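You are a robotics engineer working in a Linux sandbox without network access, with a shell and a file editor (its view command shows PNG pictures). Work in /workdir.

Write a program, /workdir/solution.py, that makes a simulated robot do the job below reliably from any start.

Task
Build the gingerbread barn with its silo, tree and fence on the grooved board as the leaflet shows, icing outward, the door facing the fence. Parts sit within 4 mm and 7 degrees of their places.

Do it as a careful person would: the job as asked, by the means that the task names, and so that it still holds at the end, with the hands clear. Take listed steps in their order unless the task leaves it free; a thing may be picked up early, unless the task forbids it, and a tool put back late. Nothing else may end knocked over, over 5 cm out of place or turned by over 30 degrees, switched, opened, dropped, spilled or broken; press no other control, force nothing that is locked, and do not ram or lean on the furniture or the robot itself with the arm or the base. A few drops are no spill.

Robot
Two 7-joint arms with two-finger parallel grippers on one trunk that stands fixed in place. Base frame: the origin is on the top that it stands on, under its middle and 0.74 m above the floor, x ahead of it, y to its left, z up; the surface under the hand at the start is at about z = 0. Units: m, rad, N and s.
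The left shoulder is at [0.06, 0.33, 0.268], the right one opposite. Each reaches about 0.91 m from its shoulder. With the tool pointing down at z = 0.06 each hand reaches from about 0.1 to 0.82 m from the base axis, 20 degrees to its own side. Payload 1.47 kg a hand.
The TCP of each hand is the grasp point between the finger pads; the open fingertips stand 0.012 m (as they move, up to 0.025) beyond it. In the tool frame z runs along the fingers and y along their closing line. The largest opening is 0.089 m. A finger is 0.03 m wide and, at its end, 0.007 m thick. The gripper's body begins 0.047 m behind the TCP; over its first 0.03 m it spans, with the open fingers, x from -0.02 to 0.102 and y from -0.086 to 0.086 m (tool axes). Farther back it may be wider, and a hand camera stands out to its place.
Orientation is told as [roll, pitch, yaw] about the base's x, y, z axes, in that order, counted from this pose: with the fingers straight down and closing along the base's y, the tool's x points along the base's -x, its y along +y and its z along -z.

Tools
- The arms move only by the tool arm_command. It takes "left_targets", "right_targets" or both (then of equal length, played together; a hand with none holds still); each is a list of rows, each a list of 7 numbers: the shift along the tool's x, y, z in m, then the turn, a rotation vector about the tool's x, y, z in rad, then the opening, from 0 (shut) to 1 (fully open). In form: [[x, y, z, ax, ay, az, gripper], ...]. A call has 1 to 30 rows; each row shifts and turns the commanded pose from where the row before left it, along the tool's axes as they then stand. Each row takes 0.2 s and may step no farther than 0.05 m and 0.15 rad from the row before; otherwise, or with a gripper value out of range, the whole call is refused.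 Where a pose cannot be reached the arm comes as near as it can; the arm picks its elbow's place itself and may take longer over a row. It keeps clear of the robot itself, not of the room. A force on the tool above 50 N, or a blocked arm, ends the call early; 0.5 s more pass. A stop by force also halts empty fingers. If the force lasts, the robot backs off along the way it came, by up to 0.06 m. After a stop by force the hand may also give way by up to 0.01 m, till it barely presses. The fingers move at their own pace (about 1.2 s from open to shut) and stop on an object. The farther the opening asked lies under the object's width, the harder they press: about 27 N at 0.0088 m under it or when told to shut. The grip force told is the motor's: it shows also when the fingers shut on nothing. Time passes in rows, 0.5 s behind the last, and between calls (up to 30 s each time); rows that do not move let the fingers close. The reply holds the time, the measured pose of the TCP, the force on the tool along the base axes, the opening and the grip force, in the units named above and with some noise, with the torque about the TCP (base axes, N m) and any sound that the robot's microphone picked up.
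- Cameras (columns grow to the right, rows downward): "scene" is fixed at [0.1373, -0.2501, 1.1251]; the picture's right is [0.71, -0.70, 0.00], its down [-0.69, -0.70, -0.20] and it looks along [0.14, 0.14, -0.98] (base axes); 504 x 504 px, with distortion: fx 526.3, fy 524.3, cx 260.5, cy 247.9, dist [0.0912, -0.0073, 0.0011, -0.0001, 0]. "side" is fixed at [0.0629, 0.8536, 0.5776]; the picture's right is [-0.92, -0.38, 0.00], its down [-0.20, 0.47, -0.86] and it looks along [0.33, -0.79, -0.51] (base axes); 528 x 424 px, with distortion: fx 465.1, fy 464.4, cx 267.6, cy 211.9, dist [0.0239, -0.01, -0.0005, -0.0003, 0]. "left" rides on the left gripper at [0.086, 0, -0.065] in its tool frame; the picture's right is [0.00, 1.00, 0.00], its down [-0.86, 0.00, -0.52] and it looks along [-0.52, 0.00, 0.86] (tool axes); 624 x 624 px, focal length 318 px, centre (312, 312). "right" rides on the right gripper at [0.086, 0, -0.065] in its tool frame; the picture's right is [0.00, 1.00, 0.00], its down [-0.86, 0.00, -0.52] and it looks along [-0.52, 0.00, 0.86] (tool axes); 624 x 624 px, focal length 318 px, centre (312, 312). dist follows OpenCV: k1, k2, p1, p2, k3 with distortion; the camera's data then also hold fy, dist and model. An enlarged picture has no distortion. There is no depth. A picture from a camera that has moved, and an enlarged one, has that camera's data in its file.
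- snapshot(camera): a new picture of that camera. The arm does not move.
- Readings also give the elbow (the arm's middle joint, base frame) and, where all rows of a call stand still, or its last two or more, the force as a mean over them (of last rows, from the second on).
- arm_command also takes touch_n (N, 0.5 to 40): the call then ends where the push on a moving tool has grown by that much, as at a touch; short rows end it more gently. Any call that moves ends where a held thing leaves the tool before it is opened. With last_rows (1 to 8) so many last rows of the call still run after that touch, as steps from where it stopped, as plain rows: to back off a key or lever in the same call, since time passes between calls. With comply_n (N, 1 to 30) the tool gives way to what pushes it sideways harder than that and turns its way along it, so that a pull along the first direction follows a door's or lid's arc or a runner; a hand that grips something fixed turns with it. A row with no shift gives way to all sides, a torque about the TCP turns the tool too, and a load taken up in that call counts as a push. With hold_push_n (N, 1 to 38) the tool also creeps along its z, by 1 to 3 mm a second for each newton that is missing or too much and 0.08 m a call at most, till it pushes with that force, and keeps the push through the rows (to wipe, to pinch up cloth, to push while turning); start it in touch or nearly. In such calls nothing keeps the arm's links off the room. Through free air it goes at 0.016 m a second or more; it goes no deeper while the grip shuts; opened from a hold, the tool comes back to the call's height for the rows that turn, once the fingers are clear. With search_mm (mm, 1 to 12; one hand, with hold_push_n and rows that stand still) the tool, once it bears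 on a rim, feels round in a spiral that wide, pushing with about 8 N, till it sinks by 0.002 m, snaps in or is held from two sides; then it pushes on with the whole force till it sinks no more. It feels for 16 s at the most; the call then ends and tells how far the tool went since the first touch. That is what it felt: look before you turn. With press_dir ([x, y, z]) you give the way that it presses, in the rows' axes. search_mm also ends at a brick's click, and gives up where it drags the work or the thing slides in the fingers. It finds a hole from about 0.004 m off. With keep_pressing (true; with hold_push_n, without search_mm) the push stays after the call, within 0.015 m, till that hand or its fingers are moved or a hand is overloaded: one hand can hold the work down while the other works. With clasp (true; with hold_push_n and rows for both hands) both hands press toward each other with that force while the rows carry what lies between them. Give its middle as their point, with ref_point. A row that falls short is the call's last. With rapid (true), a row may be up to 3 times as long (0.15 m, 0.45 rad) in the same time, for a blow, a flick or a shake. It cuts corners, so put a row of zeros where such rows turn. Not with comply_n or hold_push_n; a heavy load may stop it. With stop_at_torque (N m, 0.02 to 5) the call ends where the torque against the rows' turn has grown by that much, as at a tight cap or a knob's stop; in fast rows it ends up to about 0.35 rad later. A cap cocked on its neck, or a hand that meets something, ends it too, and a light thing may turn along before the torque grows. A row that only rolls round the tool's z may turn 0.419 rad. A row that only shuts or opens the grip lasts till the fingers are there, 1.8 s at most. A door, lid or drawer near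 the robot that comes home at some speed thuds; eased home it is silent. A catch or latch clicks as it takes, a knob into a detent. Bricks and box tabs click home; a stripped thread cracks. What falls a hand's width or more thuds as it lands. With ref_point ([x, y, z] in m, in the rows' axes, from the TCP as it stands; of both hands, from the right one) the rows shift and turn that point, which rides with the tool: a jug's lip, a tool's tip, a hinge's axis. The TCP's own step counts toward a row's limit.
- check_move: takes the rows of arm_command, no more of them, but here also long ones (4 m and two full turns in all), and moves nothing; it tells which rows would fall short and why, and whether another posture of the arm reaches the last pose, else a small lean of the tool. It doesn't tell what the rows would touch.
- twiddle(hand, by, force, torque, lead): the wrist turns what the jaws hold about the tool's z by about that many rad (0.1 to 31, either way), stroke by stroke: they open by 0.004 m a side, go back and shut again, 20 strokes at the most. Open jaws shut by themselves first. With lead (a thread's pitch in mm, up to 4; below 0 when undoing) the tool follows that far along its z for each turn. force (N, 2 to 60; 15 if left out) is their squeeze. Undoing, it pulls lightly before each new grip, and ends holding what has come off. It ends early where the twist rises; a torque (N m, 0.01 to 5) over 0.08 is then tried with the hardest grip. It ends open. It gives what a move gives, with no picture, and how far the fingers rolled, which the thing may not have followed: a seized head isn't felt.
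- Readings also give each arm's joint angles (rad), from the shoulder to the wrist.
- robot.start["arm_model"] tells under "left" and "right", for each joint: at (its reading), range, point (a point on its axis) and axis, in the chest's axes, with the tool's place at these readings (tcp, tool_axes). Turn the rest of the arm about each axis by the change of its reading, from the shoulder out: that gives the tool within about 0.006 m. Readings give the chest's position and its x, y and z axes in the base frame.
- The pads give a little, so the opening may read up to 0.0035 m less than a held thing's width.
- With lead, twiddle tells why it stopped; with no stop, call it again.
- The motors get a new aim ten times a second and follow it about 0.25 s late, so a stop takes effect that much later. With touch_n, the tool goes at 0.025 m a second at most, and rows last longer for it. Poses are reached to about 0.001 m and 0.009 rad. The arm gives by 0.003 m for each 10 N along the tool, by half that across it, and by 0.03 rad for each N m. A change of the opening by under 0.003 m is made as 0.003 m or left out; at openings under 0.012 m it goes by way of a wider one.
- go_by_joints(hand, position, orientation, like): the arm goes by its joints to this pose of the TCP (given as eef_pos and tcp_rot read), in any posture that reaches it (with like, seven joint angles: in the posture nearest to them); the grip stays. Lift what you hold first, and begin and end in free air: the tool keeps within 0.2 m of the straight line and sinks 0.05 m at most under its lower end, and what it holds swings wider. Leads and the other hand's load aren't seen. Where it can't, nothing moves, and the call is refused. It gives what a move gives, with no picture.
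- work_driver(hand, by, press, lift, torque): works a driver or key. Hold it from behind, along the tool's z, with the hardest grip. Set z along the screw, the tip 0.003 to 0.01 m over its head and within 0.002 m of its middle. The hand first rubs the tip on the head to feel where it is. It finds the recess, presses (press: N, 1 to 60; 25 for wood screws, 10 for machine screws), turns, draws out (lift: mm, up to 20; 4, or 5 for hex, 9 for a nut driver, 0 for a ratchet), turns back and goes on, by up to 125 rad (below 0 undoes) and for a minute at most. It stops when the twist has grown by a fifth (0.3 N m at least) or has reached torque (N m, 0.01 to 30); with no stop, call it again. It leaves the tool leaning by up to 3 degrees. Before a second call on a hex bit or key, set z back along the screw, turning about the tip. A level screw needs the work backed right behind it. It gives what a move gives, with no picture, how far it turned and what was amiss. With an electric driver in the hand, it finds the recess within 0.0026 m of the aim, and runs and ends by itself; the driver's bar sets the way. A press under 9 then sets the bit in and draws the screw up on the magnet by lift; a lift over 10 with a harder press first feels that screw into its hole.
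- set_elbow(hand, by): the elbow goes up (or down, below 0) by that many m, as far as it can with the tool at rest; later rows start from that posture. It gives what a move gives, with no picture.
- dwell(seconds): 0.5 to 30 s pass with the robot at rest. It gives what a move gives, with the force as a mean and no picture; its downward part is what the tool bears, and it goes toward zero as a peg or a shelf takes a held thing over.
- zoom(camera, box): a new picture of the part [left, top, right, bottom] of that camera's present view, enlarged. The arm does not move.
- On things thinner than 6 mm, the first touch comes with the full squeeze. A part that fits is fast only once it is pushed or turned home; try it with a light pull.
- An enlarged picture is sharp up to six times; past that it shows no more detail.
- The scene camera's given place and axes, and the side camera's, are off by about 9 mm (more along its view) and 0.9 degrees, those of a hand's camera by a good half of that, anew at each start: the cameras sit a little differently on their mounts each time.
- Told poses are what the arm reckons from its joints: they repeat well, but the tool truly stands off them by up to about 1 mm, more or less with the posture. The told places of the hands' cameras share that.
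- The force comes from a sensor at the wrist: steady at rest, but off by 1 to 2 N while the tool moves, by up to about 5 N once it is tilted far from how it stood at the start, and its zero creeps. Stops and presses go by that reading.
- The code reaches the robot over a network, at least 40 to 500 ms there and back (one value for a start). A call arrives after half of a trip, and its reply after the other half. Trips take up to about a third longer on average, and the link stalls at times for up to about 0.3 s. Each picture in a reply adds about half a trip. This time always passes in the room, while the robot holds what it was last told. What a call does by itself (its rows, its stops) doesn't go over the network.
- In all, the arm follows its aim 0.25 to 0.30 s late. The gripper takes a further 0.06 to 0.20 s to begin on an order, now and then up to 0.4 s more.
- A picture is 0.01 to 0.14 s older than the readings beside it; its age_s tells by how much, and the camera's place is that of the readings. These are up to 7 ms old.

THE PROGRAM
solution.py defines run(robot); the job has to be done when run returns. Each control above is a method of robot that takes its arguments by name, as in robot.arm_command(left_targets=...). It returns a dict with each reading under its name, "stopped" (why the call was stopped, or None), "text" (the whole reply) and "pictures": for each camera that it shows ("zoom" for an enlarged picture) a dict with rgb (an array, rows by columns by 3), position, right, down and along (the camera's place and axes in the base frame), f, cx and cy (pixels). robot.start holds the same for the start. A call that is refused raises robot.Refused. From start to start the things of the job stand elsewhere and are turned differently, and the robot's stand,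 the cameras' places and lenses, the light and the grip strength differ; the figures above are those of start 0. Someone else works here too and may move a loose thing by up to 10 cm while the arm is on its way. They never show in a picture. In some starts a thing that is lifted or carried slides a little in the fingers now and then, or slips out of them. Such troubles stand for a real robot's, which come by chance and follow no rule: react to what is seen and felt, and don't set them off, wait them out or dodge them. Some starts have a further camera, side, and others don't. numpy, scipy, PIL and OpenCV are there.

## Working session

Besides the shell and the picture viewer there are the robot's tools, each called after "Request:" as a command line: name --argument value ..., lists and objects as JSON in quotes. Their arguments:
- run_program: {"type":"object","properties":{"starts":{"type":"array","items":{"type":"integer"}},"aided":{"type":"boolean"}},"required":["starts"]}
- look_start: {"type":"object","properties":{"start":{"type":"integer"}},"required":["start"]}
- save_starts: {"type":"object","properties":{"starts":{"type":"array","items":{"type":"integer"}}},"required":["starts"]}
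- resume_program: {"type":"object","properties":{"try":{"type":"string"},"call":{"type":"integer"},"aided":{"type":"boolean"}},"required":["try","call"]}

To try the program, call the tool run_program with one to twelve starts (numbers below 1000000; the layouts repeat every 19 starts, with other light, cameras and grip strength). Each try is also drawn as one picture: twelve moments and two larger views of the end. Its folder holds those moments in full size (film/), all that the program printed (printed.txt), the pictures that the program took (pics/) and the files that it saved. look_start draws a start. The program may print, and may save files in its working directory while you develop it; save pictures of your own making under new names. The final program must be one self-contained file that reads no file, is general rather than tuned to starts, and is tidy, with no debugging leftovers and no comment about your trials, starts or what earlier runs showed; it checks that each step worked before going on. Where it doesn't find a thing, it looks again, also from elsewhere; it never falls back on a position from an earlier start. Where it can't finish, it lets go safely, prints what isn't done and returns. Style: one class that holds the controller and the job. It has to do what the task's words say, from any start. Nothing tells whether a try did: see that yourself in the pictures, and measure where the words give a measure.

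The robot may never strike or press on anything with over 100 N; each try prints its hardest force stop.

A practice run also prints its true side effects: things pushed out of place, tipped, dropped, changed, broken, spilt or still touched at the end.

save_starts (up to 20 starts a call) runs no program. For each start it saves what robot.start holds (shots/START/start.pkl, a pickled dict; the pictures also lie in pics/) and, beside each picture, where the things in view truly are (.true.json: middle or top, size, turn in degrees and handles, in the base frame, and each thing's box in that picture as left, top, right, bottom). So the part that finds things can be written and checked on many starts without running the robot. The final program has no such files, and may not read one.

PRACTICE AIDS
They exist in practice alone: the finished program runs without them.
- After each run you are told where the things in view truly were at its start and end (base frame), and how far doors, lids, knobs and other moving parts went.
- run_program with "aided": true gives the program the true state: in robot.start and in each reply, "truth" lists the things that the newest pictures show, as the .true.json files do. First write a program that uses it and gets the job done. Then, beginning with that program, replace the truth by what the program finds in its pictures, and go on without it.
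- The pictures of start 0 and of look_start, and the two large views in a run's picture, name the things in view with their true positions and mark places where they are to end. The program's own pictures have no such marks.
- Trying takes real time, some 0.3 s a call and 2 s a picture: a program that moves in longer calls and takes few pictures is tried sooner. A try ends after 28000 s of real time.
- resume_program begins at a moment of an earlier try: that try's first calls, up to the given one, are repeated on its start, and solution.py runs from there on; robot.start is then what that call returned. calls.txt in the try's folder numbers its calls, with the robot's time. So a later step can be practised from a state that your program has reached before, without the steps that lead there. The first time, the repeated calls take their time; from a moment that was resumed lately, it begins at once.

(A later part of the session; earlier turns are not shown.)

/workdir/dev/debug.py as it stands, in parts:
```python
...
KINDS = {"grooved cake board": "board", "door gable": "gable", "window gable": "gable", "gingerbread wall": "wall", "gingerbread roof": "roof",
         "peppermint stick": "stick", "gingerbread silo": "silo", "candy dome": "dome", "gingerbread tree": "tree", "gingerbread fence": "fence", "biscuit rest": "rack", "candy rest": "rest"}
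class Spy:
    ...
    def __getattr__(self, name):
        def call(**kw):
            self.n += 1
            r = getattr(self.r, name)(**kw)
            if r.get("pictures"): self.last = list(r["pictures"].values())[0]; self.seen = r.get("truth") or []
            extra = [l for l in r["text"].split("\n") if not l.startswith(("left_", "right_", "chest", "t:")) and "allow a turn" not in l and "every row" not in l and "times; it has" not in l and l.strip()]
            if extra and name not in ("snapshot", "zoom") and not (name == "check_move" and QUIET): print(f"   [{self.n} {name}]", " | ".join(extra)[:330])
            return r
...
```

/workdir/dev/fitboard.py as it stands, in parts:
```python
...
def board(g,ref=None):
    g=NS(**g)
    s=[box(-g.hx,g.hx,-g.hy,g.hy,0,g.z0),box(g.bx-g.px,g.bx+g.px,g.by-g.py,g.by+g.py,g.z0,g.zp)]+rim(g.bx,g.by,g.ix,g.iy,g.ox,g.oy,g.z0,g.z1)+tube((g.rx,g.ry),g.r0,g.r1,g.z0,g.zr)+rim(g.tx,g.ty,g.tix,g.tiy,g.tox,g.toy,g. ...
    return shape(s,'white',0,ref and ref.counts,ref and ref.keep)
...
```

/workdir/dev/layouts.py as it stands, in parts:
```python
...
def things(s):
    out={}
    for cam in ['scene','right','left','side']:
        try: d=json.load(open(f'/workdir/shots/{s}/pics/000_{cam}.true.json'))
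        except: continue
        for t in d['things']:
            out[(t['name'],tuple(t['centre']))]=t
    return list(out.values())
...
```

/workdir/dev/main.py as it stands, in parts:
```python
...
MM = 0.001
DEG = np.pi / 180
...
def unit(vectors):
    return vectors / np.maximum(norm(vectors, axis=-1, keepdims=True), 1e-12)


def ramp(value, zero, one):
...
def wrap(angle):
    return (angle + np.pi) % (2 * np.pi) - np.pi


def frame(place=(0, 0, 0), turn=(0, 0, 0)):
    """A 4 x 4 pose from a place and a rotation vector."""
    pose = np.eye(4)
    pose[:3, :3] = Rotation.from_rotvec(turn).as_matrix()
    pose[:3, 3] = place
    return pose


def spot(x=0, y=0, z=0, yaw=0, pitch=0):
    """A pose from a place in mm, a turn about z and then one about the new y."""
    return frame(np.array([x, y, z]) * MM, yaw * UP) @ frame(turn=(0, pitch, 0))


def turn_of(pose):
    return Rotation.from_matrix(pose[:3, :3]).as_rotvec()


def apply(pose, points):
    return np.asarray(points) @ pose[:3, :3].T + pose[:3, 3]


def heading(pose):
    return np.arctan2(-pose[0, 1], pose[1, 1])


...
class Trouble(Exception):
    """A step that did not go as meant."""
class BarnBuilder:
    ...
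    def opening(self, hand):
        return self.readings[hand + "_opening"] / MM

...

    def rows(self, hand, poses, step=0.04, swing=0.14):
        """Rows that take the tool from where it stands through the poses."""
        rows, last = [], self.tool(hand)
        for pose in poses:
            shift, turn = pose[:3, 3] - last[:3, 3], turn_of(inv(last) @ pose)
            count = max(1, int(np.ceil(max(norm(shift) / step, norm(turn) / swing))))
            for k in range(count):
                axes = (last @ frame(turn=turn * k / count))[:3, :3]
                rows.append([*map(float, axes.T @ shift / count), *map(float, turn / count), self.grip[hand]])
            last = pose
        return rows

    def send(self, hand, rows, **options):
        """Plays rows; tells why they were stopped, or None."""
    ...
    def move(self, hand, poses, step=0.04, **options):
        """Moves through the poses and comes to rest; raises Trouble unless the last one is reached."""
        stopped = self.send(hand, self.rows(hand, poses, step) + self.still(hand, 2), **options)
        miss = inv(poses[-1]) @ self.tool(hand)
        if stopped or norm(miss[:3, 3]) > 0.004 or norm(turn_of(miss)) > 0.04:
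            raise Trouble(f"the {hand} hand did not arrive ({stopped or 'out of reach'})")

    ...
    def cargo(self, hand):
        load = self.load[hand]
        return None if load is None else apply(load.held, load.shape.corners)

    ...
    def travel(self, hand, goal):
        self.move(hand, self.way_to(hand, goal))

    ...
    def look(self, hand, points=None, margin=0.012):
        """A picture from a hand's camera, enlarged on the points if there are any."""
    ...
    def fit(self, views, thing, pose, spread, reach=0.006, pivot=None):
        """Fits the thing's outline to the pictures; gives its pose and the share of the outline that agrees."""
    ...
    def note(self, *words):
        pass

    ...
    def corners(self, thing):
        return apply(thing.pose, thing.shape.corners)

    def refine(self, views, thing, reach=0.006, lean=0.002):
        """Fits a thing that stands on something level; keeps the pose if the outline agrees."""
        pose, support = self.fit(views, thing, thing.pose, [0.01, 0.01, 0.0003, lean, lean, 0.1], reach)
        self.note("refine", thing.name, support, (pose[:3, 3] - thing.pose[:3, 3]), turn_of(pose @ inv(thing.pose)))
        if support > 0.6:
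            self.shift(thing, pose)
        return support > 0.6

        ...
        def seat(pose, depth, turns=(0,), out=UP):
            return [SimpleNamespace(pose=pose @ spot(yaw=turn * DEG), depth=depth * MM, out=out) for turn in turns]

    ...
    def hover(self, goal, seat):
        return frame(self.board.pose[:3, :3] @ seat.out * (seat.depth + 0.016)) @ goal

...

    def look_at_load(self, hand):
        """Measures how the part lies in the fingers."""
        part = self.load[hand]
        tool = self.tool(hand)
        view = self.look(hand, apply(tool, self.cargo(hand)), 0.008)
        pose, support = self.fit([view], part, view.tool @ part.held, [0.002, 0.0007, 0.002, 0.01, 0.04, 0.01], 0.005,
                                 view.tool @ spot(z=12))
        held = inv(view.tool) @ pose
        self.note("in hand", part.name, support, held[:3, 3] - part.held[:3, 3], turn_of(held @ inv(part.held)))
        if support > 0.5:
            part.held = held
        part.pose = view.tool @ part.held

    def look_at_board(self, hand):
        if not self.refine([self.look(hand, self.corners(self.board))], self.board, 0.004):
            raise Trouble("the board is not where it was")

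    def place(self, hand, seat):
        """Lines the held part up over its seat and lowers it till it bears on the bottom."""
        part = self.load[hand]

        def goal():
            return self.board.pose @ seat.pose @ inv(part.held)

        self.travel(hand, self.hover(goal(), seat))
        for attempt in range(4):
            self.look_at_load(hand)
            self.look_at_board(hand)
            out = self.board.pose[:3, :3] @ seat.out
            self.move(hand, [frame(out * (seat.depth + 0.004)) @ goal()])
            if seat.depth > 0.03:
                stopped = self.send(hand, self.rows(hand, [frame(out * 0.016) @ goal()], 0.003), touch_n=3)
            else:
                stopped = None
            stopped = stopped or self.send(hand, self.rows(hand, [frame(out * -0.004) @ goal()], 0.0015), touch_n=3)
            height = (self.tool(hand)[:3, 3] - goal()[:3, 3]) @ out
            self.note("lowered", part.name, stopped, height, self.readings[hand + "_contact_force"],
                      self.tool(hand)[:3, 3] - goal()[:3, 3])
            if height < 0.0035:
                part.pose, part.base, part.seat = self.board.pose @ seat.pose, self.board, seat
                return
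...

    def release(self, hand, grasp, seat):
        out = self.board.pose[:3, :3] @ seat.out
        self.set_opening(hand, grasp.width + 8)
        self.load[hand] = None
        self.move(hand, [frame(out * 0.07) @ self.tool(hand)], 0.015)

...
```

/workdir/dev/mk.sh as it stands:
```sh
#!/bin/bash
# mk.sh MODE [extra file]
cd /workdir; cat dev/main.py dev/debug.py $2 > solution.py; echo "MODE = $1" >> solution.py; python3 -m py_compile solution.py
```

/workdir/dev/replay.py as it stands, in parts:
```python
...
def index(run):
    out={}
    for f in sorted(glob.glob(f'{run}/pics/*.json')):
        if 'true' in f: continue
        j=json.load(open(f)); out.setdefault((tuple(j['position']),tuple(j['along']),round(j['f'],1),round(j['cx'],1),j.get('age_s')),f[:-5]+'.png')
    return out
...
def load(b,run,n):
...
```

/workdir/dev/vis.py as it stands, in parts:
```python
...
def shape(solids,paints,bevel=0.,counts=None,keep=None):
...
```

```bash
cd /workdir
python3 - <<'E'
import re
s=open('dev/main.py').read()
a=s.index('    def look_at_load(self, hand):'); b=s.index('    def release(self')
s=s[:a]+'''    def look_at_load(self, hand):
        """Measures how the part lies in the fingers."""
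        part = self.load[hand]
        tool = self.tool(hand)
        view = self.look(hand, apply(tool, self.cargo(hand)), 0.008)
        pose, support = self.fit([view], part, view.tool @ part.held, [0.002, 0.0007, 0.002, 0.01, 0.04, 0.01], 0.003,
                                 view.tool @ spot(z=12))
        held = inv(view.tool) @ pose
        self.note("in hand", part.name, support, held[:3, 3] - part.held[:3, 3], turn_of(held @ inv(part.held)))
        part.pose = view.tool @ part.held

    def look_at_board(self, hand):
        if not self.refine([self.look(hand, self.corners(self.board))], self.board, 0.004):
            raise Trouble("the board is not where it was")

    def place(self, hand, seat):
        """Lines the held part up over its seat and lowers it till it bears on the bottom."""
        part = self.load[hand]

        def goal():
            return self.board.pose @ seat.pose @ inv(part.held)

        def level_goal(height, aside=(0, 0)):
            """The tool as it is turned now, with the part's foot that high over the seat."""
            pose = self.tool(hand)
            foot = apply(self.board.pose @ seat.pose, (*aside, 0))
            pose[:3, 3] += foot + height * out - (pose @ part.held)[:3, 3]
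            return pose

        out = self.board.pose[:3, :3] @ seat.out
        self.travel(hand, self.hover(goal(), seat))
        self.look_at_load(hand)
        for aside in np.array([(0, 0), (0, 0), (0, 1), (0, -1), (1.3, 0), (-1.3, 0)]) * MM:
            self.look_at_board(hand)
            if abs(turn_of(goal() @ inv(self.tool(hand)))[2]) > 0.003:
                self.move(hand, [self.hover(goal(), seat) @ frame(turn=(0.03, 0, 0)), self.hover(goal(), seat)])
            self.move(hand, [level_goal(seat.depth + 0.008, aside)])
            self.note("above", (self.tool(hand)[:3, 3] - level_goal(seat.depth + 0.008, aside)[:3, 3]), turn_of(goal() @ inv(self.tool(hand))))
            stops = [(seat.depth + 0.002, 0.002), (seat.depth - 0.004, 0.0006), (0.016, 0.003), (-0.004, 0.001)]
            rows, last = [], self.tool(hand)
            for height, step in stops if seat.depth > 0.03 else stops[:2] + stops[3:]:
                rows += self.rows(hand, [level_goal(height, aside)], step, start=last)
                last = level_goal(height, aside)
            stopped = self.send(hand, rows, touch_n=2.5)
            height = (self.tool(hand)[:3, 3] - level_goal(0)[:3, 3]) @ out
            self.note("lowered", part.name, bool(stopped), height, self.readings[hand + "_contact_force"],
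                      self.readings[hand + "_moment"], self.tool(hand)[:3, 3] - level_goal(0)[:3, 3])
            if height < 0.0035:
                part.pose, part.base, part.seat = self.board.pose @ seat.pose, self.board, seat
                return
            self.move(hand, [level_goal(seat.depth + 0.016)])
        raise Trouble(f"the {part.name} does not go in")

'''+s[b:]
s=s.replace('''    def rows(self, hand, poses, step=0.04, swing=0.14):
        """Rows that take the tool from where it stands through the poses."""
        rows, last = [], self.tool(hand)''','''    def rows(self, hand, poses, step=0.04, swing=0.14, start=None):
        """Rows that take the tool from where it stands through the poses."""
        rows, last = [], self.tool(hand) if start is None else start''')
open('dev/main.py','w').write(s)
s=open('dev/debug.py').read()
s=s.replace('''and l.strip()]''','''and l.strip() and "as much as was asked" not in l]''')
s=s.replace('''        return v

''','''        p = self.load[hand]
        if p is not None and self.robot.seen:
            mine = apply(v.tool @ p.held, p.shape.middle)
            c = [t for t in self.robot.seen if KINDS.get(t["name"]) == p.kind]
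            if c:
                t = min(c, key=lambda t: norm(t["centre"] - mine))
                print("      truth-in-hand", (t["centre"] - mine) @ v.tool[:3, :3] * 1000, "yaw", round(wrap(t["yaw"] * DEG - heading(v.tool @ p.held)) / DEG, 1), "tilt", t["tilt"], "open", round(self.opening(hand), 1))
        return v

''',1)
open('dev/debug.py','w').write(s)
E
dev/mk.sh Aided
```

```text
(no output)
```

Request:
run_program --starts '[0]' --aided true

```text
start 0: the program ran to its end; ended at 204 s after 114 calls; force stops 0; side effects: gb wall1 is still touched; picture: runs/010_start0/film.png
truly, at the start (base frame, m): grooved cake board middle [0.315, 0.054, 0.01], turned -83.0 degrees; door gable middle [0.377, 0.279, 0.055], turned -94.0 degrees; window gable middle [0.317, -0.193, 0.055], turned -96.0 degrees; gingerbread wall middle [0.325, 0.282, 0.034], turned -94.0 degrees; gingerbread roof middle [0.103, 0.193, 0.012], turned -34.0 degrees; gingerbread wall middle [0.265, -0.187, 0.034], turned -96.0 degrees; gingerbread roof middle [0.378, -0.464, 0.012], turned -71.0 degrees; peppermint stick middle [0.353, 0.419, 0.02], turned 170.0 degrees; gingerbread silo middle [0.439, -0.202, 0.043], turned -44.0 degrees; candy dome middle [0.434, -0.113, 0.015], turned -171.0 degrees; gingerbread tree middle [0.214, -0.181, 0.044], turned -96.0 degrees; gingerbread fence middle [0.274, 0.286, 0.025], turned -94.0 degrees; gingerbread leaflet middle [0.614, 0.113, 0.133], turned -96.0 degrees; biscuit rest middle [0.265, -0.187, 0.009], turned -96.0 degrees; biscuit rest middle [0.325, 0.282, 0.009], turned -94.0 degrees; mixing bowl middle [0.585, -0.45, 0.058], turned -90.0 degrees
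truly, at the end (base frame, m): grooved cake board middle [0.315, 0.054, 0.01], turned -83.0 degrees; door gable middle [0.287, 0.088, 0.057], turned -83.0 degrees; window gable middle [0.38, 0.1, 0.057], turned 97.0 degrees; gingerbread wall middle [0.329, 0.136, 0.036], turned -173.0 degrees; gingerbread roof middle [0.103, 0.193, 0.012], turned -34.0 degrees; gingerbread wall middle [0.338, 0.054, 0.114], turned 7.0 degrees; gingerbread roof middle [0.378, -0.464, 0.012], turned -71.0 degrees; peppermint stick middle [0.353, 0.419, 0.02], turned 170.0 degrees; gingerbread silo middle [0.439, -0.202, 0.043], turned -44.0 degrees; candy dome middle [0.434, -0.113, 0.015], turned -171.0 degrees; gingerbread tree middle [0.214, -0.181, 0.044], turned -96.0 degrees; gingerbread fence middle [0.273, 0.286, 0.025], turned -94.0 degrees; biscuit rest middle [0.325, 0.282, 0.009], turned -94.0 degrees; gingerbread leaflet middle [0.614, 0.113, 0.133], turned -96.0 degrees; biscuit rest middle [0.265, -0.187, 0.009], turned -96.0 degrees; candy rest middle [0.353, 0.419, 0.01], turned -100.0 degrees
[74 t=129.2] refine board 0.8201 [-0.53  0.09  0.28] [ 1.36 -2.01  1.87]
[75 t=130.8] above [ 0.72  0.16 -0.33] [ 6.1  -2.7  -2.79]
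[76 t=136.1] lowered door gable True 0.0003657 [0.1, 0.1, 0.5] [0.03, 0.01, 0.0] [-0.36 -0.65  0.37]
[80 t=140.1] refine board 0.7866 [ 0.14  0.35 -0.21] [-1.89 -1.54 -0.08]
[80 t=140.1] inspect door gable 0.9458 [ 0.13  0.84 -0.07] [ 6.63  9.82 -2.59]
[81 t=140.1] plan wall left 0 0.1658 [19.73 18.99]
[83 t=143.4] refine wall 0.9932 [0.   0.16 0.02] [-0.17 -1.75  0.86]
[87 t=149.9] gripped wall 6.1 25.7 [0.0, 0.0, 0.1]
      truth-in-hand [-0.47  0.27  0.08] yaw 0.5 tilt 0 open 6.1
[90 t=156.6] in hand wall 0.9028 [-5.33  0.33 -0.06] [  0.1  -29.32   8.22]
      truth-in-hand [-0.47  0.27  0.08] yaw 0.5 tilt 0 open 6.1
[91 t=156.6] refine board 0.8354 [-0.29 -0.27  0.23] [-0.39 -0.8  -0.22]
[93 t=159.5] above [ 0.13  0.07 -0.4 ] [1.87 1.64 4.36]
[95 t=168.6] lowered wall True 0.006707 [0.3, -1.2, -0.3] [-0.04, 0.0, 0.03] [-0.34  0.04  6.71]
      truth-in-hand [-0.44  0.79 -0.72] yaw -0.1 tilt 1 open 5.7
[97 t=169.9] refine board 0.8071 [ 0.02 -0.21  0.17] [-0.09 -0.25 -0.47]
[98 t=171.3] above [-0.33 -0.15 -0.27] [-6.28  1.36  2.84]
[100 t=181.7] lowered wall True 0.0001263 [0.3, 0.1, 0.8] [0.0, 0.09, 0.0] [ 0.83 -0.02  0.13]
[104 t=186.0] refine board 0.7045 [0.04 0.21 0.04] [ 0.23 -0.04  0.08]
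[104 t=186.0] inspect wall 0.9322 [-0.19 -0.41 -0.1 ] [ 8.82  1.39 -4.49]
[105 t=186.0] plan wall left 0 0.5483 [10.93 18.79]
[107 t=190.9] refine wall 1 [0.24 0.23 0.05] [-0.18 -1.34 -7.59]
[111 t=197.0] gripped wall 6.1 26.6 [0.3, -0.2, 0.1]
Traceback (most recent call last):
  File "solution.py", line 829, in run
    (cls or MODE)(spy).build()
    ~~~~~~~~~~~~~~~~~~~~~~~~^^
  File "solution.py", line 756, in build
    self.install(part)
    ~~~~~~~~~~~~^^^^^^
  File "solution.py", line 746, in install
    self.place(option.hand, option.seat)
    ~~~~~~~~~~^^^^^^^^^^^^^^^^^^^^^^^^^^
  File "solution.py", line 705, in place
    self.look_at_load(hand)
    ~~~~~~~~~~~~~~~~~^^^^^^
  File "solution.py", line 678, in look_at_load
    view = self.look(hand, apply(tool, self.cargo(hand)), 0.008)
  File "solution.py", line 798, in look
    load=self.load[hand] and self.things.index(self.load[hand]), n=self.robot.n), open(f"view{self.robot.n:04d}.pkl", "wb"))
                             ~~~~~~~~~~~~~~~~~^^^^^^^^^^^^^^^^^
ValueError: The truth value of an array with more than one element is ambiguous. Use a.any() or a.all()
cpu 4.073995393
```

```bash
cd /workdir; cat runs/010_start0/printed.txt | sed 's/  */ /g' | cut -c1-220
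```

```text
['board', 'dome', 'door gable', 'fence', 'rack', 'rack', 'roof', 'roof', 'silo', 'stick', 'tree', 'wall', 'wall', 'window gable']
[22 t=35.0] calibrated left 6 0.9153 [ 0.06 -0.19 0.05 -0. -0.01 6.38 4.45 1.07 10.44 -9.74 2.87 8.54]
 [36 check_move] right hand would fall short: row 9 (row 9: the arm is stretched; short by 0.015 m and 0.07 rad; no clear posture reaches the last pose from here; it does with the tool turned by [0.227, -0.105, -0.087] r
[42 t=65.1] calibrated right 6 0.9203 [ 0.18 0.2 -0.27 -0. -0. -0.82 -0.72 -5.92 1.36 -10.63 -7.35 -11.24]
[43 t=65.1] plan window gable right 0 0.4401 [24.84 49.72]
[45 t=70.1] refine window gable 0.9263 [0.17 0.03 0.01] [-0.02 -0.26 -8.08]
[49 t=76.8] gripped window gable 5.7 25.7 [0.4, -0.1, 0.3]
 truth-in-hand [-0.41 -0.03 0. ] yaw -0.2 tilt 0 open 5.7
[53 t=87.6] in hand window gable 0.4925 [-0.42 -0.5 -0.18] [ 3.33 -6.9 -6.5 ]
 truth-in-hand [-0.42 -0.03 0. ] yaw -0.1 tilt 0 open 5.7
[54 t=87.6] refine board 0.8733 [-0.37 -0.03 -0.22] [-0.85 -0. -0.42]
[55 t=89.1] above [0.09 0.04 0.83] [-3.8 -0.65 2.52]
[56 t=94.2] lowered window gable True 0.0006306 [0.2, 0.0, -0.3] [-0.01, 0.02, 0.0] [-0.11 0.04 0.63]
[60 t=98.3] refine board 0.7905 [ 0.07 -0.16 -0.12] [ 1.56 0.73 -0.71]
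[60 t=98.3] inspect window gable 0.7204 [-0.18 -0.54 -0.28] [-9.16 5.34 10.86]
[63 t=106.1] plan door gable left 0 0.1281 [24.58 30.81]
[66 t=117.2] refine door gable 0.8953 [ 0.17 -0.36 -0.03] [ 0.02 -2.08 2.08]
[70 t=123.8] gripped door gable 6.1 25.6 [0.4, 0.1, 0.2]
 truth-in-hand [-0.28 -1.11 -0.32] yaw -0.5 tilt 0 open 6.1
[73 t=129.2] in hand door gable 0.9167 [-1.98 -1.83 1.4 ] [ 23.17 -25.28 10.65]
 truth-in-hand [-0.27 -1.11 -0.32] yaw -0.5 tilt 0 open 6.1
[74 t=129.2] refine board 0.8201 [-0.53 0.09 0.28] [ 1.36 -2.01 1.87]
[75 t=130.8] above [ 0.72 0.16 -0.33] [ 6.1 -2.7 -2.79]
[76 t=136.1] lowered door gable True 0.0003657 [0.1, 0.1, 0.5] [0.03, 0.01, 0.0] [-0.36 -0.65 0.37]
[80 t=140.1] refine board 0.7866 [ 0.14 0.35 -0.21] [-1.89 -1.54 -0.08]
[80 t=140.1] inspect door gable 0.9458 [ 0.13 0.84 -0.07] [ 6.63 9.82 -2.59]
[81 t=140.1] plan wall left 0 0.1658 [19.73 18.99]
[83 t=143.4] refine wall 0.9932 [0. 0.16 0.02] [-0.17 -1.75 0.86]
[87 t=149.9] gripped wall 6.1 25.7 [0.0, 0.0, 0.1]
 truth-in-hand [-0.47 0.27 0.08] yaw 0.5 tilt 0 open 6.1
[90 t=156.6] in hand wall 0.9028 [-5.33 0.33 -0.06] [ 0.1 -29.32 8.22]
 truth-in-hand [-0.47 0.27 0.08] yaw 0.5 tilt 0 open 6.1
[91 t=156.6] refine board 0.8354 [-0.29 -0.27 0.23] [-0.39 -0.8 -0.22]
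[93 t=159.5] above [ 0.13 0.07 -0.4 ] [1.87 1.64 4.36]
[95 t=168.6] lowered wall True 0.006707 [0.3, -1.2, -0.3] [-0.04, 0.0, 0.03] [-0.34 0.04 6.71]
 truth-in-hand [-0.44 0.79 -0.72] yaw -0.1 tilt 1 open 5.7
[97 t=169.9] refine board 0.8071 [ 0.02 -0.21 0.17] [-0.09 -0.25 -0.47]
[98 t=171.3] above [-0.33 -0.15 -0.27] [-6.28 1.36 2.84]
[100 t=181.7] lowered wall True 0.0001263 [0.3, 0.1, 0.8] [0.0, 0.09, 0.0] [ 0.83 -0.02 0.13]
[104 t=186.0] refine board 0.7045 [0.04 0.21 0.04] [ 0.23 -0.04 0.08]
[104 t=186.0] inspect wall 0.9322 [-0.19 -0.41 -0.1 ] [ 8.82 1.39 -4.49]
[105 t=186.0] plan wall left 0 0.5483 [10.93 18.79]
[107 t=190.9] refine wall 1 [0.24 0.23 0.05] [-0.18 -1.34 -7.59]
[111 t=197.0] gripped wall 6.1 26.6 [0.3, -0.2, 0.1]
Traceback (most recent call last):
 File "solution.py", line 829, in run
 (cls or MODE)(spy).build()
 ~~~~~~~~~~~~~~~~~~~~~~~~^^
 File "solution.py", line 756, in build
 self.install(part)
 ~~~~~~~~~~~~^^^^^^
 File "solution.py", line 746, in install
 self.place(option.hand, option.seat)
 ~~~~~~~~~~^^^^^^^^^^^^^^^^^^^^^^^^^^
 File "solution.py", line 705, in place
 self.look_at_load(hand)
 ~~~~~~~~~~~~~~~~~^^^^^^
 File "solution.py", line 678, in look_at_load
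 view = self.look(hand, apply(tool, self.cargo(hand)), 0.008)
 File "solution.py", line 798, in look
 load=self.load[hand] and self.things.index(self.load[hand]), n=self.robot.n), open(f"view{self.robot.n:04d}.pkl", "wb"))
 ~~~~~~~~~~~~~~~~~^^^^^^^^^^^^^^^^^
ValueError: The truth value of an array with more than one element is ambiguous. Use a.any() or a.all()
cpu 4.073995393
```

```bash
cd /workdir; python3 - <<'E'
s=open('dev/debug.py').read()
s=s.replace('load=self.load[hand] and self.things.index(self.load[hand])','load=[i for i, t in enumerate(self.things) if t is self.load[hand]]')
open('dev/debug.py','w').write(s)
E
dev/mk.sh Aided
```

```text
(no output)
```

Request:
run_program --starts '[0]' --aided true

```text
start 0: the program ran to its end; ended at 240 s after 154 calls; force stops 0; side effects: none; picture: runs/011_start0/film.png
truly, at the start (base frame, m): grooved cake board middle [0.315, 0.054, 0.01], turned -83.0 degrees; door gable middle [0.377, 0.279, 0.055], turned -94.0 degrees; window gable middle [0.317, -0.193, 0.055], turned -96.0 degrees; gingerbread wall middle [0.325, 0.282, 0.034], turned -94.0 degrees; gingerbread roof middle [0.103, 0.193, 0.012], turned -34.0 degrees; gingerbread wall middle [0.265, -0.187, 0.034], turned -96.0 degrees; gingerbread roof middle [0.378, -0.464, 0.012], turned -71.0 degrees; peppermint stick middle [0.353, 0.419, 0.02], turned 170.0 degrees; gingerbread silo middle [0.439, -0.202, 0.043], turned -44.0 degrees; candy dome middle [0.434, -0.113, 0.015], turned -171.0 degrees; gingerbread tree middle [0.214, -0.181, 0.044], turned -96.0 degrees; gingerbread fence middle [0.274, 0.286, 0.025], turned -94.0 degrees; gingerbread leaflet middle [0.614, 0.113, 0.133], turned -96.0 degrees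; biscuit rest middle [0.265, -0.187, 0.009], turned -96.0 degrees; biscuit rest middle [0.325, 0.282, 0.009], turned -94.0 degrees; mixing bowl middle [0.585, -0.45, 0.058], turned -90.0 degrees
truly, at the end (base frame, m): grooved cake board middle [0.315, 0.054, 0.01], turned -83.0 degrees; door gable middle [0.287, 0.088, 0.057], turned -83.0 degrees; window gable middle [0.381, 0.1, 0.057], turned 97.0 degrees; gingerbread wall middle [0.328, 0.135, 0.036], turned -173.0 degrees; gingerbread roof middle [0.103, 0.193, 0.012], turned -34.0 degrees; gingerbread wall middle [0.339, 0.053, 0.036], turned 7.0 degrees; gingerbread roof middle [0.378, -0.464, 0.012], turned -71.0 degrees; peppermint stick middle [0.353, 0.419, 0.02], turned 170.0 degrees; gingerbread silo middle [0.439, -0.202, 0.043], turned -44.0 degrees; candy dome middle [0.434, -0.113, 0.015], turned -171.0 degrees; gingerbread tree middle [0.214, -0.181, 0.044], turned -96.0 degrees; gingerbread fence middle [0.274, 0.286, 0.025], turned -94.0 degrees
her posture of the arm reaches the last pose)
   [145 check_move] left hand would fall short: row 10, 11 (row 10: joint 2, 4 at its end (1 is at the shoulder); short by 0.062 m and 0.0 rad; another posture of the arm reaches the last pose)
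   [146 check_move] left hand would fall short: row 10, 11, 19, 20, 21 (row 10: joint 2, 4 at its end (1 is at the shoulder); short by 0.062 m and 0.0 rad; another posture of the arm reaches the last pose)
   [147 check_move] left hand would fall short: row 10, 11, 19, 20, 21 (row 10: joint 2, 4 at its end (1 is at the shoulder); short by 0.062 m and 0.0 rad; another posture of the arm reaches the last pose)
   [148 check_move] left hand would fall short: row 10, 11 (row 10: joint 2, 4 at its end (1 is at the shoulder); short by 0.062 m and 0.0 rad; another posture of the arm reaches the last pose)
   [149 check_move] left hand would fall short: row 10, 11, 19, 20, 21 (row 10: joint 2, 4 at its end (1 is at the shoulder); short by 0.062 m and 0.0 rad; another posture of the arm reaches the last pose)
   [150 check_move] left hand would fall short: row 10, 11 (row 10: joint 2, 4 at its end (1 is at the shoulder); short by 0.062 m and 0.0 rad; another posture of the arm reaches the last pose)
   [151 check_move] left hand would fall short: row 10, 11 (row 10: joint 2, 4 at its end (1 is at the shoulder); short by 0.062 m and 0.0 rad; another posture of the arm reaches the last pose)
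   [152 check_move] left hand would fall short: row 10, 11 (row 10: joint 2, 4 at its end (1 is at the shoulder); short by 0.062 m and 0.0 rad; another posture of the arm reaches the last pose)
   [153 check_move] left hand would fall short: row 10, 11 (row 10: joint 2, 4 at its end (1 is at the shoulder); short by 0.062 m and 0.0 rad; another posture of the arm reaches the last pose)
   [154 check_move] left hand would fall short: row 10, 11 (row 10: joint 2, 4 at its end (1 is at the shoulder); short by 0.062 m and 0.0 rad; another posture of the arm reaches the last pose)
Traceback (most recent call last):
  File "solution.py", line 829, in run
    (cls or MODE)(spy).build()
    ~~~~~~~~~~~~~~~~~~~~~~~~^^
  File "solution.py", line 756, in build
    self.install(part)
    ~~~~~~~~~~~~^^^^^^
  File "solution.py", line 744, in install
    option = self.plan(part)
  File "solution.py", line 648, in plan
    raise Trouble(f"no hand can take the {part.name} to its place")
<run_path>.Trouble: no hand can take the roof to its place
cpu 4.654755729
```

```bash
cd /workdir; cat runs/011_start0/printed.txt | sed 's/  */ /g' | cut -c1-220 | tail -n +28
```

```text
[82 t=145.4] lowered door gable True 0.000145 [0.3, 0.0, 0.2] [0.04, 0.04, 0.0] [ 0.29 -0.26 0.14]
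[86 t=149.3] refine board 0.7401 [-0.14 0.51 -0.11] [-2.19 -1.26 -0.39]
[86 t=149.3] inspect door gable 0.989 [ 0.7 1.12 -0.43] [ 4.94 0.37 -4.31]
[87 t=149.3] plan wall left 0 0.1659 [19.73 19.43]
[89 t=152.7] refine wall 0.9932 [-0.04 0.32 0.01] [-0.13 -1.54 1.06]
[93 t=159.2] gripped wall 6.1 26.4 [0.4, -0.1, 0.3]
 truth-in-hand [-0.61 -0.81 -0.44] yaw -0.5 tilt 0 open 6.1
[96 t=165.9] in hand wall 0.6949 [-1.76 -0.08 0.62] [ 4.12 -11.88 1.97]
 truth-in-hand [-0.61 -0.82 -0.44] yaw -0.5 tilt 0 open 6.1
[97 t=165.9] refine board 0.8483 [-0.01 -0.38 0.15] [-0.71 -0.68 0.03]
[98 t=167.5] above [ 0.01 -0.61 -0.24] [-0.65 2.03 -4.05]
[100 t=177.9] lowered wall True 0.0005605 [0.6, 0.0, 0.5] [0.05, 0.08, 0.0] [-0.33 -0.45 0.56]
[104 t=182.2] refine board 0.7003 [0.25 0.16 0.14] [-0.47 -0.61 -0.26]
[104 t=182.2] inspect wall 0.5862 [-0. 0.79 -0. ] [6.06 0.25 5.06]
[105 t=182.2] plan wall left 0 0.5481 [10.93 18.55]
[107 t=187.6] refine wall 1 [0.44 0.18 0.06] [-0.1 -0.88 -7.42]
[111 t=193.7] gripped wall 6.1 25.8 [0.3, -0.1, 0.2]
 truth-in-hand [-0.42 -0.77 -0.19] yaw -0.1 tilt 0 open 6.1
[114 t=200.4] in hand wall 0.8814 [-3.99 -0.29 1.57] [ 8.74 -27.49 -4.02]
 truth-in-hand [-0.42 -0.76 -0.19] yaw -0.1 tilt 0 open 6.1
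[115 t=200.4] refine board 0.8596 [ 0.7 -0.21 0.43] [ 0.32 6.19 -0.44]
[117 t=203.3] above [-0.19 0.62 -0.09] [ 0.87 6.85 -1.97]
[119 t=211.9] lowered wall True 0.009709 [0.3, -0.1, 0.1] [0.03, 0.06, -0.01] [-0.81 -0.81 9.71]
 truth-in-hand [-0.48 -0.14 0.01] yaw -0.4 tilt 1 open 6.1
[121 t=213.3] refine board 0.8455 [ 0.02 0.11 -0.21] [ 1.17 2.34 -0.48]
[123 t=216.0] above [ 1.39 0.53 -0.03] [ 0.34 -1.11 -3.43]
[125 t=226.9] lowered wall True -2.664e-05 [0.2, 0.2, 0.8] [0.06, 0.03, 0.02] [-1.27 -0.8 -0.03]
[129 t=231.0] refine board 0.5846 [-0.08 -0.53 -0.07] [ 0.56 -1.14 -0.64]
[129 t=231.0] inspect wall 0.8983 [-0. -0.39 -0.08] [ 8.63 1. -0.59]
 [131 check_move] right hand would fall short: row 9, 10, 11, 12 (row 9: the arm would meet the other arm; short by 0.047 m and 0.0 rad; another posture of the arm reaches the last pose)
 [132 check_move] right hand would fall short: row 9, 10, 11, 12, 13 (row 9: the arm would meet the other arm; short by 0.101 m and 0.401 rad; another posture of the arm reaches the last pose)
 [133 check_move] right hand would fall short: row 9, 10, 11, 12 (row 9: the arm would meet the other arm; short by 0.048 m and 0.105 rad; another posture of the arm reaches the last pose)
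 [134 check_move] right hand would fall short: row 9, 10, 11, 12 (row 9: the arm would meet the other arm; short by 0.104 m and 0.349 rad; another posture of the arm reaches the last pose)
 [135 check_move] right hand would fall short: row 9, 10, 11, 12 (row 9: the arm would meet the other arm; short by 0.041 m and 0.192 rad; another posture of the arm reaches the last pose)
 [136 check_move] right hand would fall short: row 9, 10, 11 (row 9: the arm would meet the other arm; short by 0.04 m and 0.035 rad; another posture of the arm reaches the last pose)
 [137 check_move] right hand would fall short: row 9, 10, 11 (row 9: the arm would meet the other arm; short by 0.043 m and 0.244 rad; another posture of the arm reaches the last pose)
 [138 check_move] right hand would fall short: row 9, 10, 11, 12 (row 9: the arm would meet the other arm; short by 0.047 m and 0.0 rad; another posture of the arm reaches the last pose)
 [139 check_move] right hand would fall short: row 9, 10, 11, 12, 13, 14, 15, 16, 17, 18, 19, 20, 21 (row 9: the arm would meet the other arm; short by 0.101 m and 0.401 rad; another posture of the arm reaches the last p
 [140 check_move] right hand would fall short: row 9, 10, 11, 12, 13 (row 9: the arm would meet the other arm; short by 0.048 m and 0.105 rad; another posture of the arm reaches the last pose)
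 [141 check_move] right hand would fall short: row 9, 10, 11 (row 9: the arm would meet the other arm; short by 0.051 m and 0.122 rad; another posture of the arm reaches the last pose)
 [142 check_move] right hand would fall short: row 9, 10, 11, 12 (row 9: the arm would meet the other arm; short by 0.042 m and 0.07 rad; another posture of the arm reaches the last pose)
 [143 check_move] left hand would fall short: row 10, 11, 19, 20, 21 (row 10: joint 2, 4 at its end (1 is at the shoulder); short by 0.062 m and 0.0 rad; another posture of the arm reaches the last pose)
 [144 check_move] left hand would fall short: row 10, 11, 19, 20, 21 (row 10: joint 2, 4 at its end (1 is at the shoulder); short by 0.062 m and 0.0 rad; another posture of the arm reaches the last pose)
 [145 check_move] left hand would fall short: row 10, 11 (row 10: joint 2, 4 at its end (1 is at the shoulder); short by 0.062 m and 0.0 rad; another posture of the arm reaches the last pose)
 [146 check_move] left hand would fall short: row 10, 11, 19, 20, 21 (row 10: joint 2, 4 at its end (1 is at the shoulder); short by 0.062 m and 0.0 rad; another posture of the arm reaches the last pose)
 [147 check_move] left hand would fall short: row 10, 11, 19, 20, 21 (row 10: joint 2, 4 at its end (1 is at the shoulder); short by 0.062 m and 0.0 rad; another posture of the arm reaches the last pose)
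 [148 check_move] left hand would fall short: row 10, 11 (row 10: joint 2, 4 at its end (1 is at the shoulder); short by 0.062 m and 0.0 rad; another posture of the arm reaches the last pose)
 [149 check_move] left hand would fall short: row 10, 11, 19, 20, 21 (row 10: joint 2, 4 at its end (1 is at the shoulder); short by 0.062 m and 0.0 rad; another posture of the arm reaches the last pose)
 [150 check_move] left hand would fall short: row 10, 11 (row 10: joint 2, 4 at its end (1 is at the shoulder); short by 0.062 m and 0.0 rad; another posture of the arm reaches the last pose)
 [151 check_move] left hand would fall short: row 10, 11 (row 10: joint 2, 4 at its end (1 is at the shoulder); short by 0.062 m and 0.0 rad; another posture of the arm reaches the last pose)
 [152 check_move] left hand would fall short: row 10, 11 (row 10: joint 2, 4 at its end (1 is at the shoulder); short by 0.062 m and 0.0 rad; another posture of the arm reaches the last pose)
 [153 check_move] left hand would fall short: row 10, 11 (row 10: joint 2, 4 at its end (1 is at the shoulder); short by 0.062 m and 0.0 rad; another posture of the arm reaches the last pose)
 [154 check_move] left hand would fall short: row 10, 11 (row 10: joint 2, 4 at its end (1 is at the shoulder); short by 0.062 m and 0.0 rad; another posture of the arm reaches the last pose)
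Traceback (most recent call last):
 File "solution.py", line 829, in run
 (cls or MODE)(spy).build()
 ~~~~~~~~~~~~~~~~~~~~~~~~^^
 File "solution.py", line 756, in build
 self.install(part)
 ~~~~~~~~~~~~^^^^^^
 File "solution.py", line 744, in install
 option = self.plan(part)
 File "solution.py", line 648, in plan
 raise Trouble(f"no hand can take the {part.name} to its place")
<run_path>.Trouble: no hand can take the roof to its place
cpu 4.654755729
```

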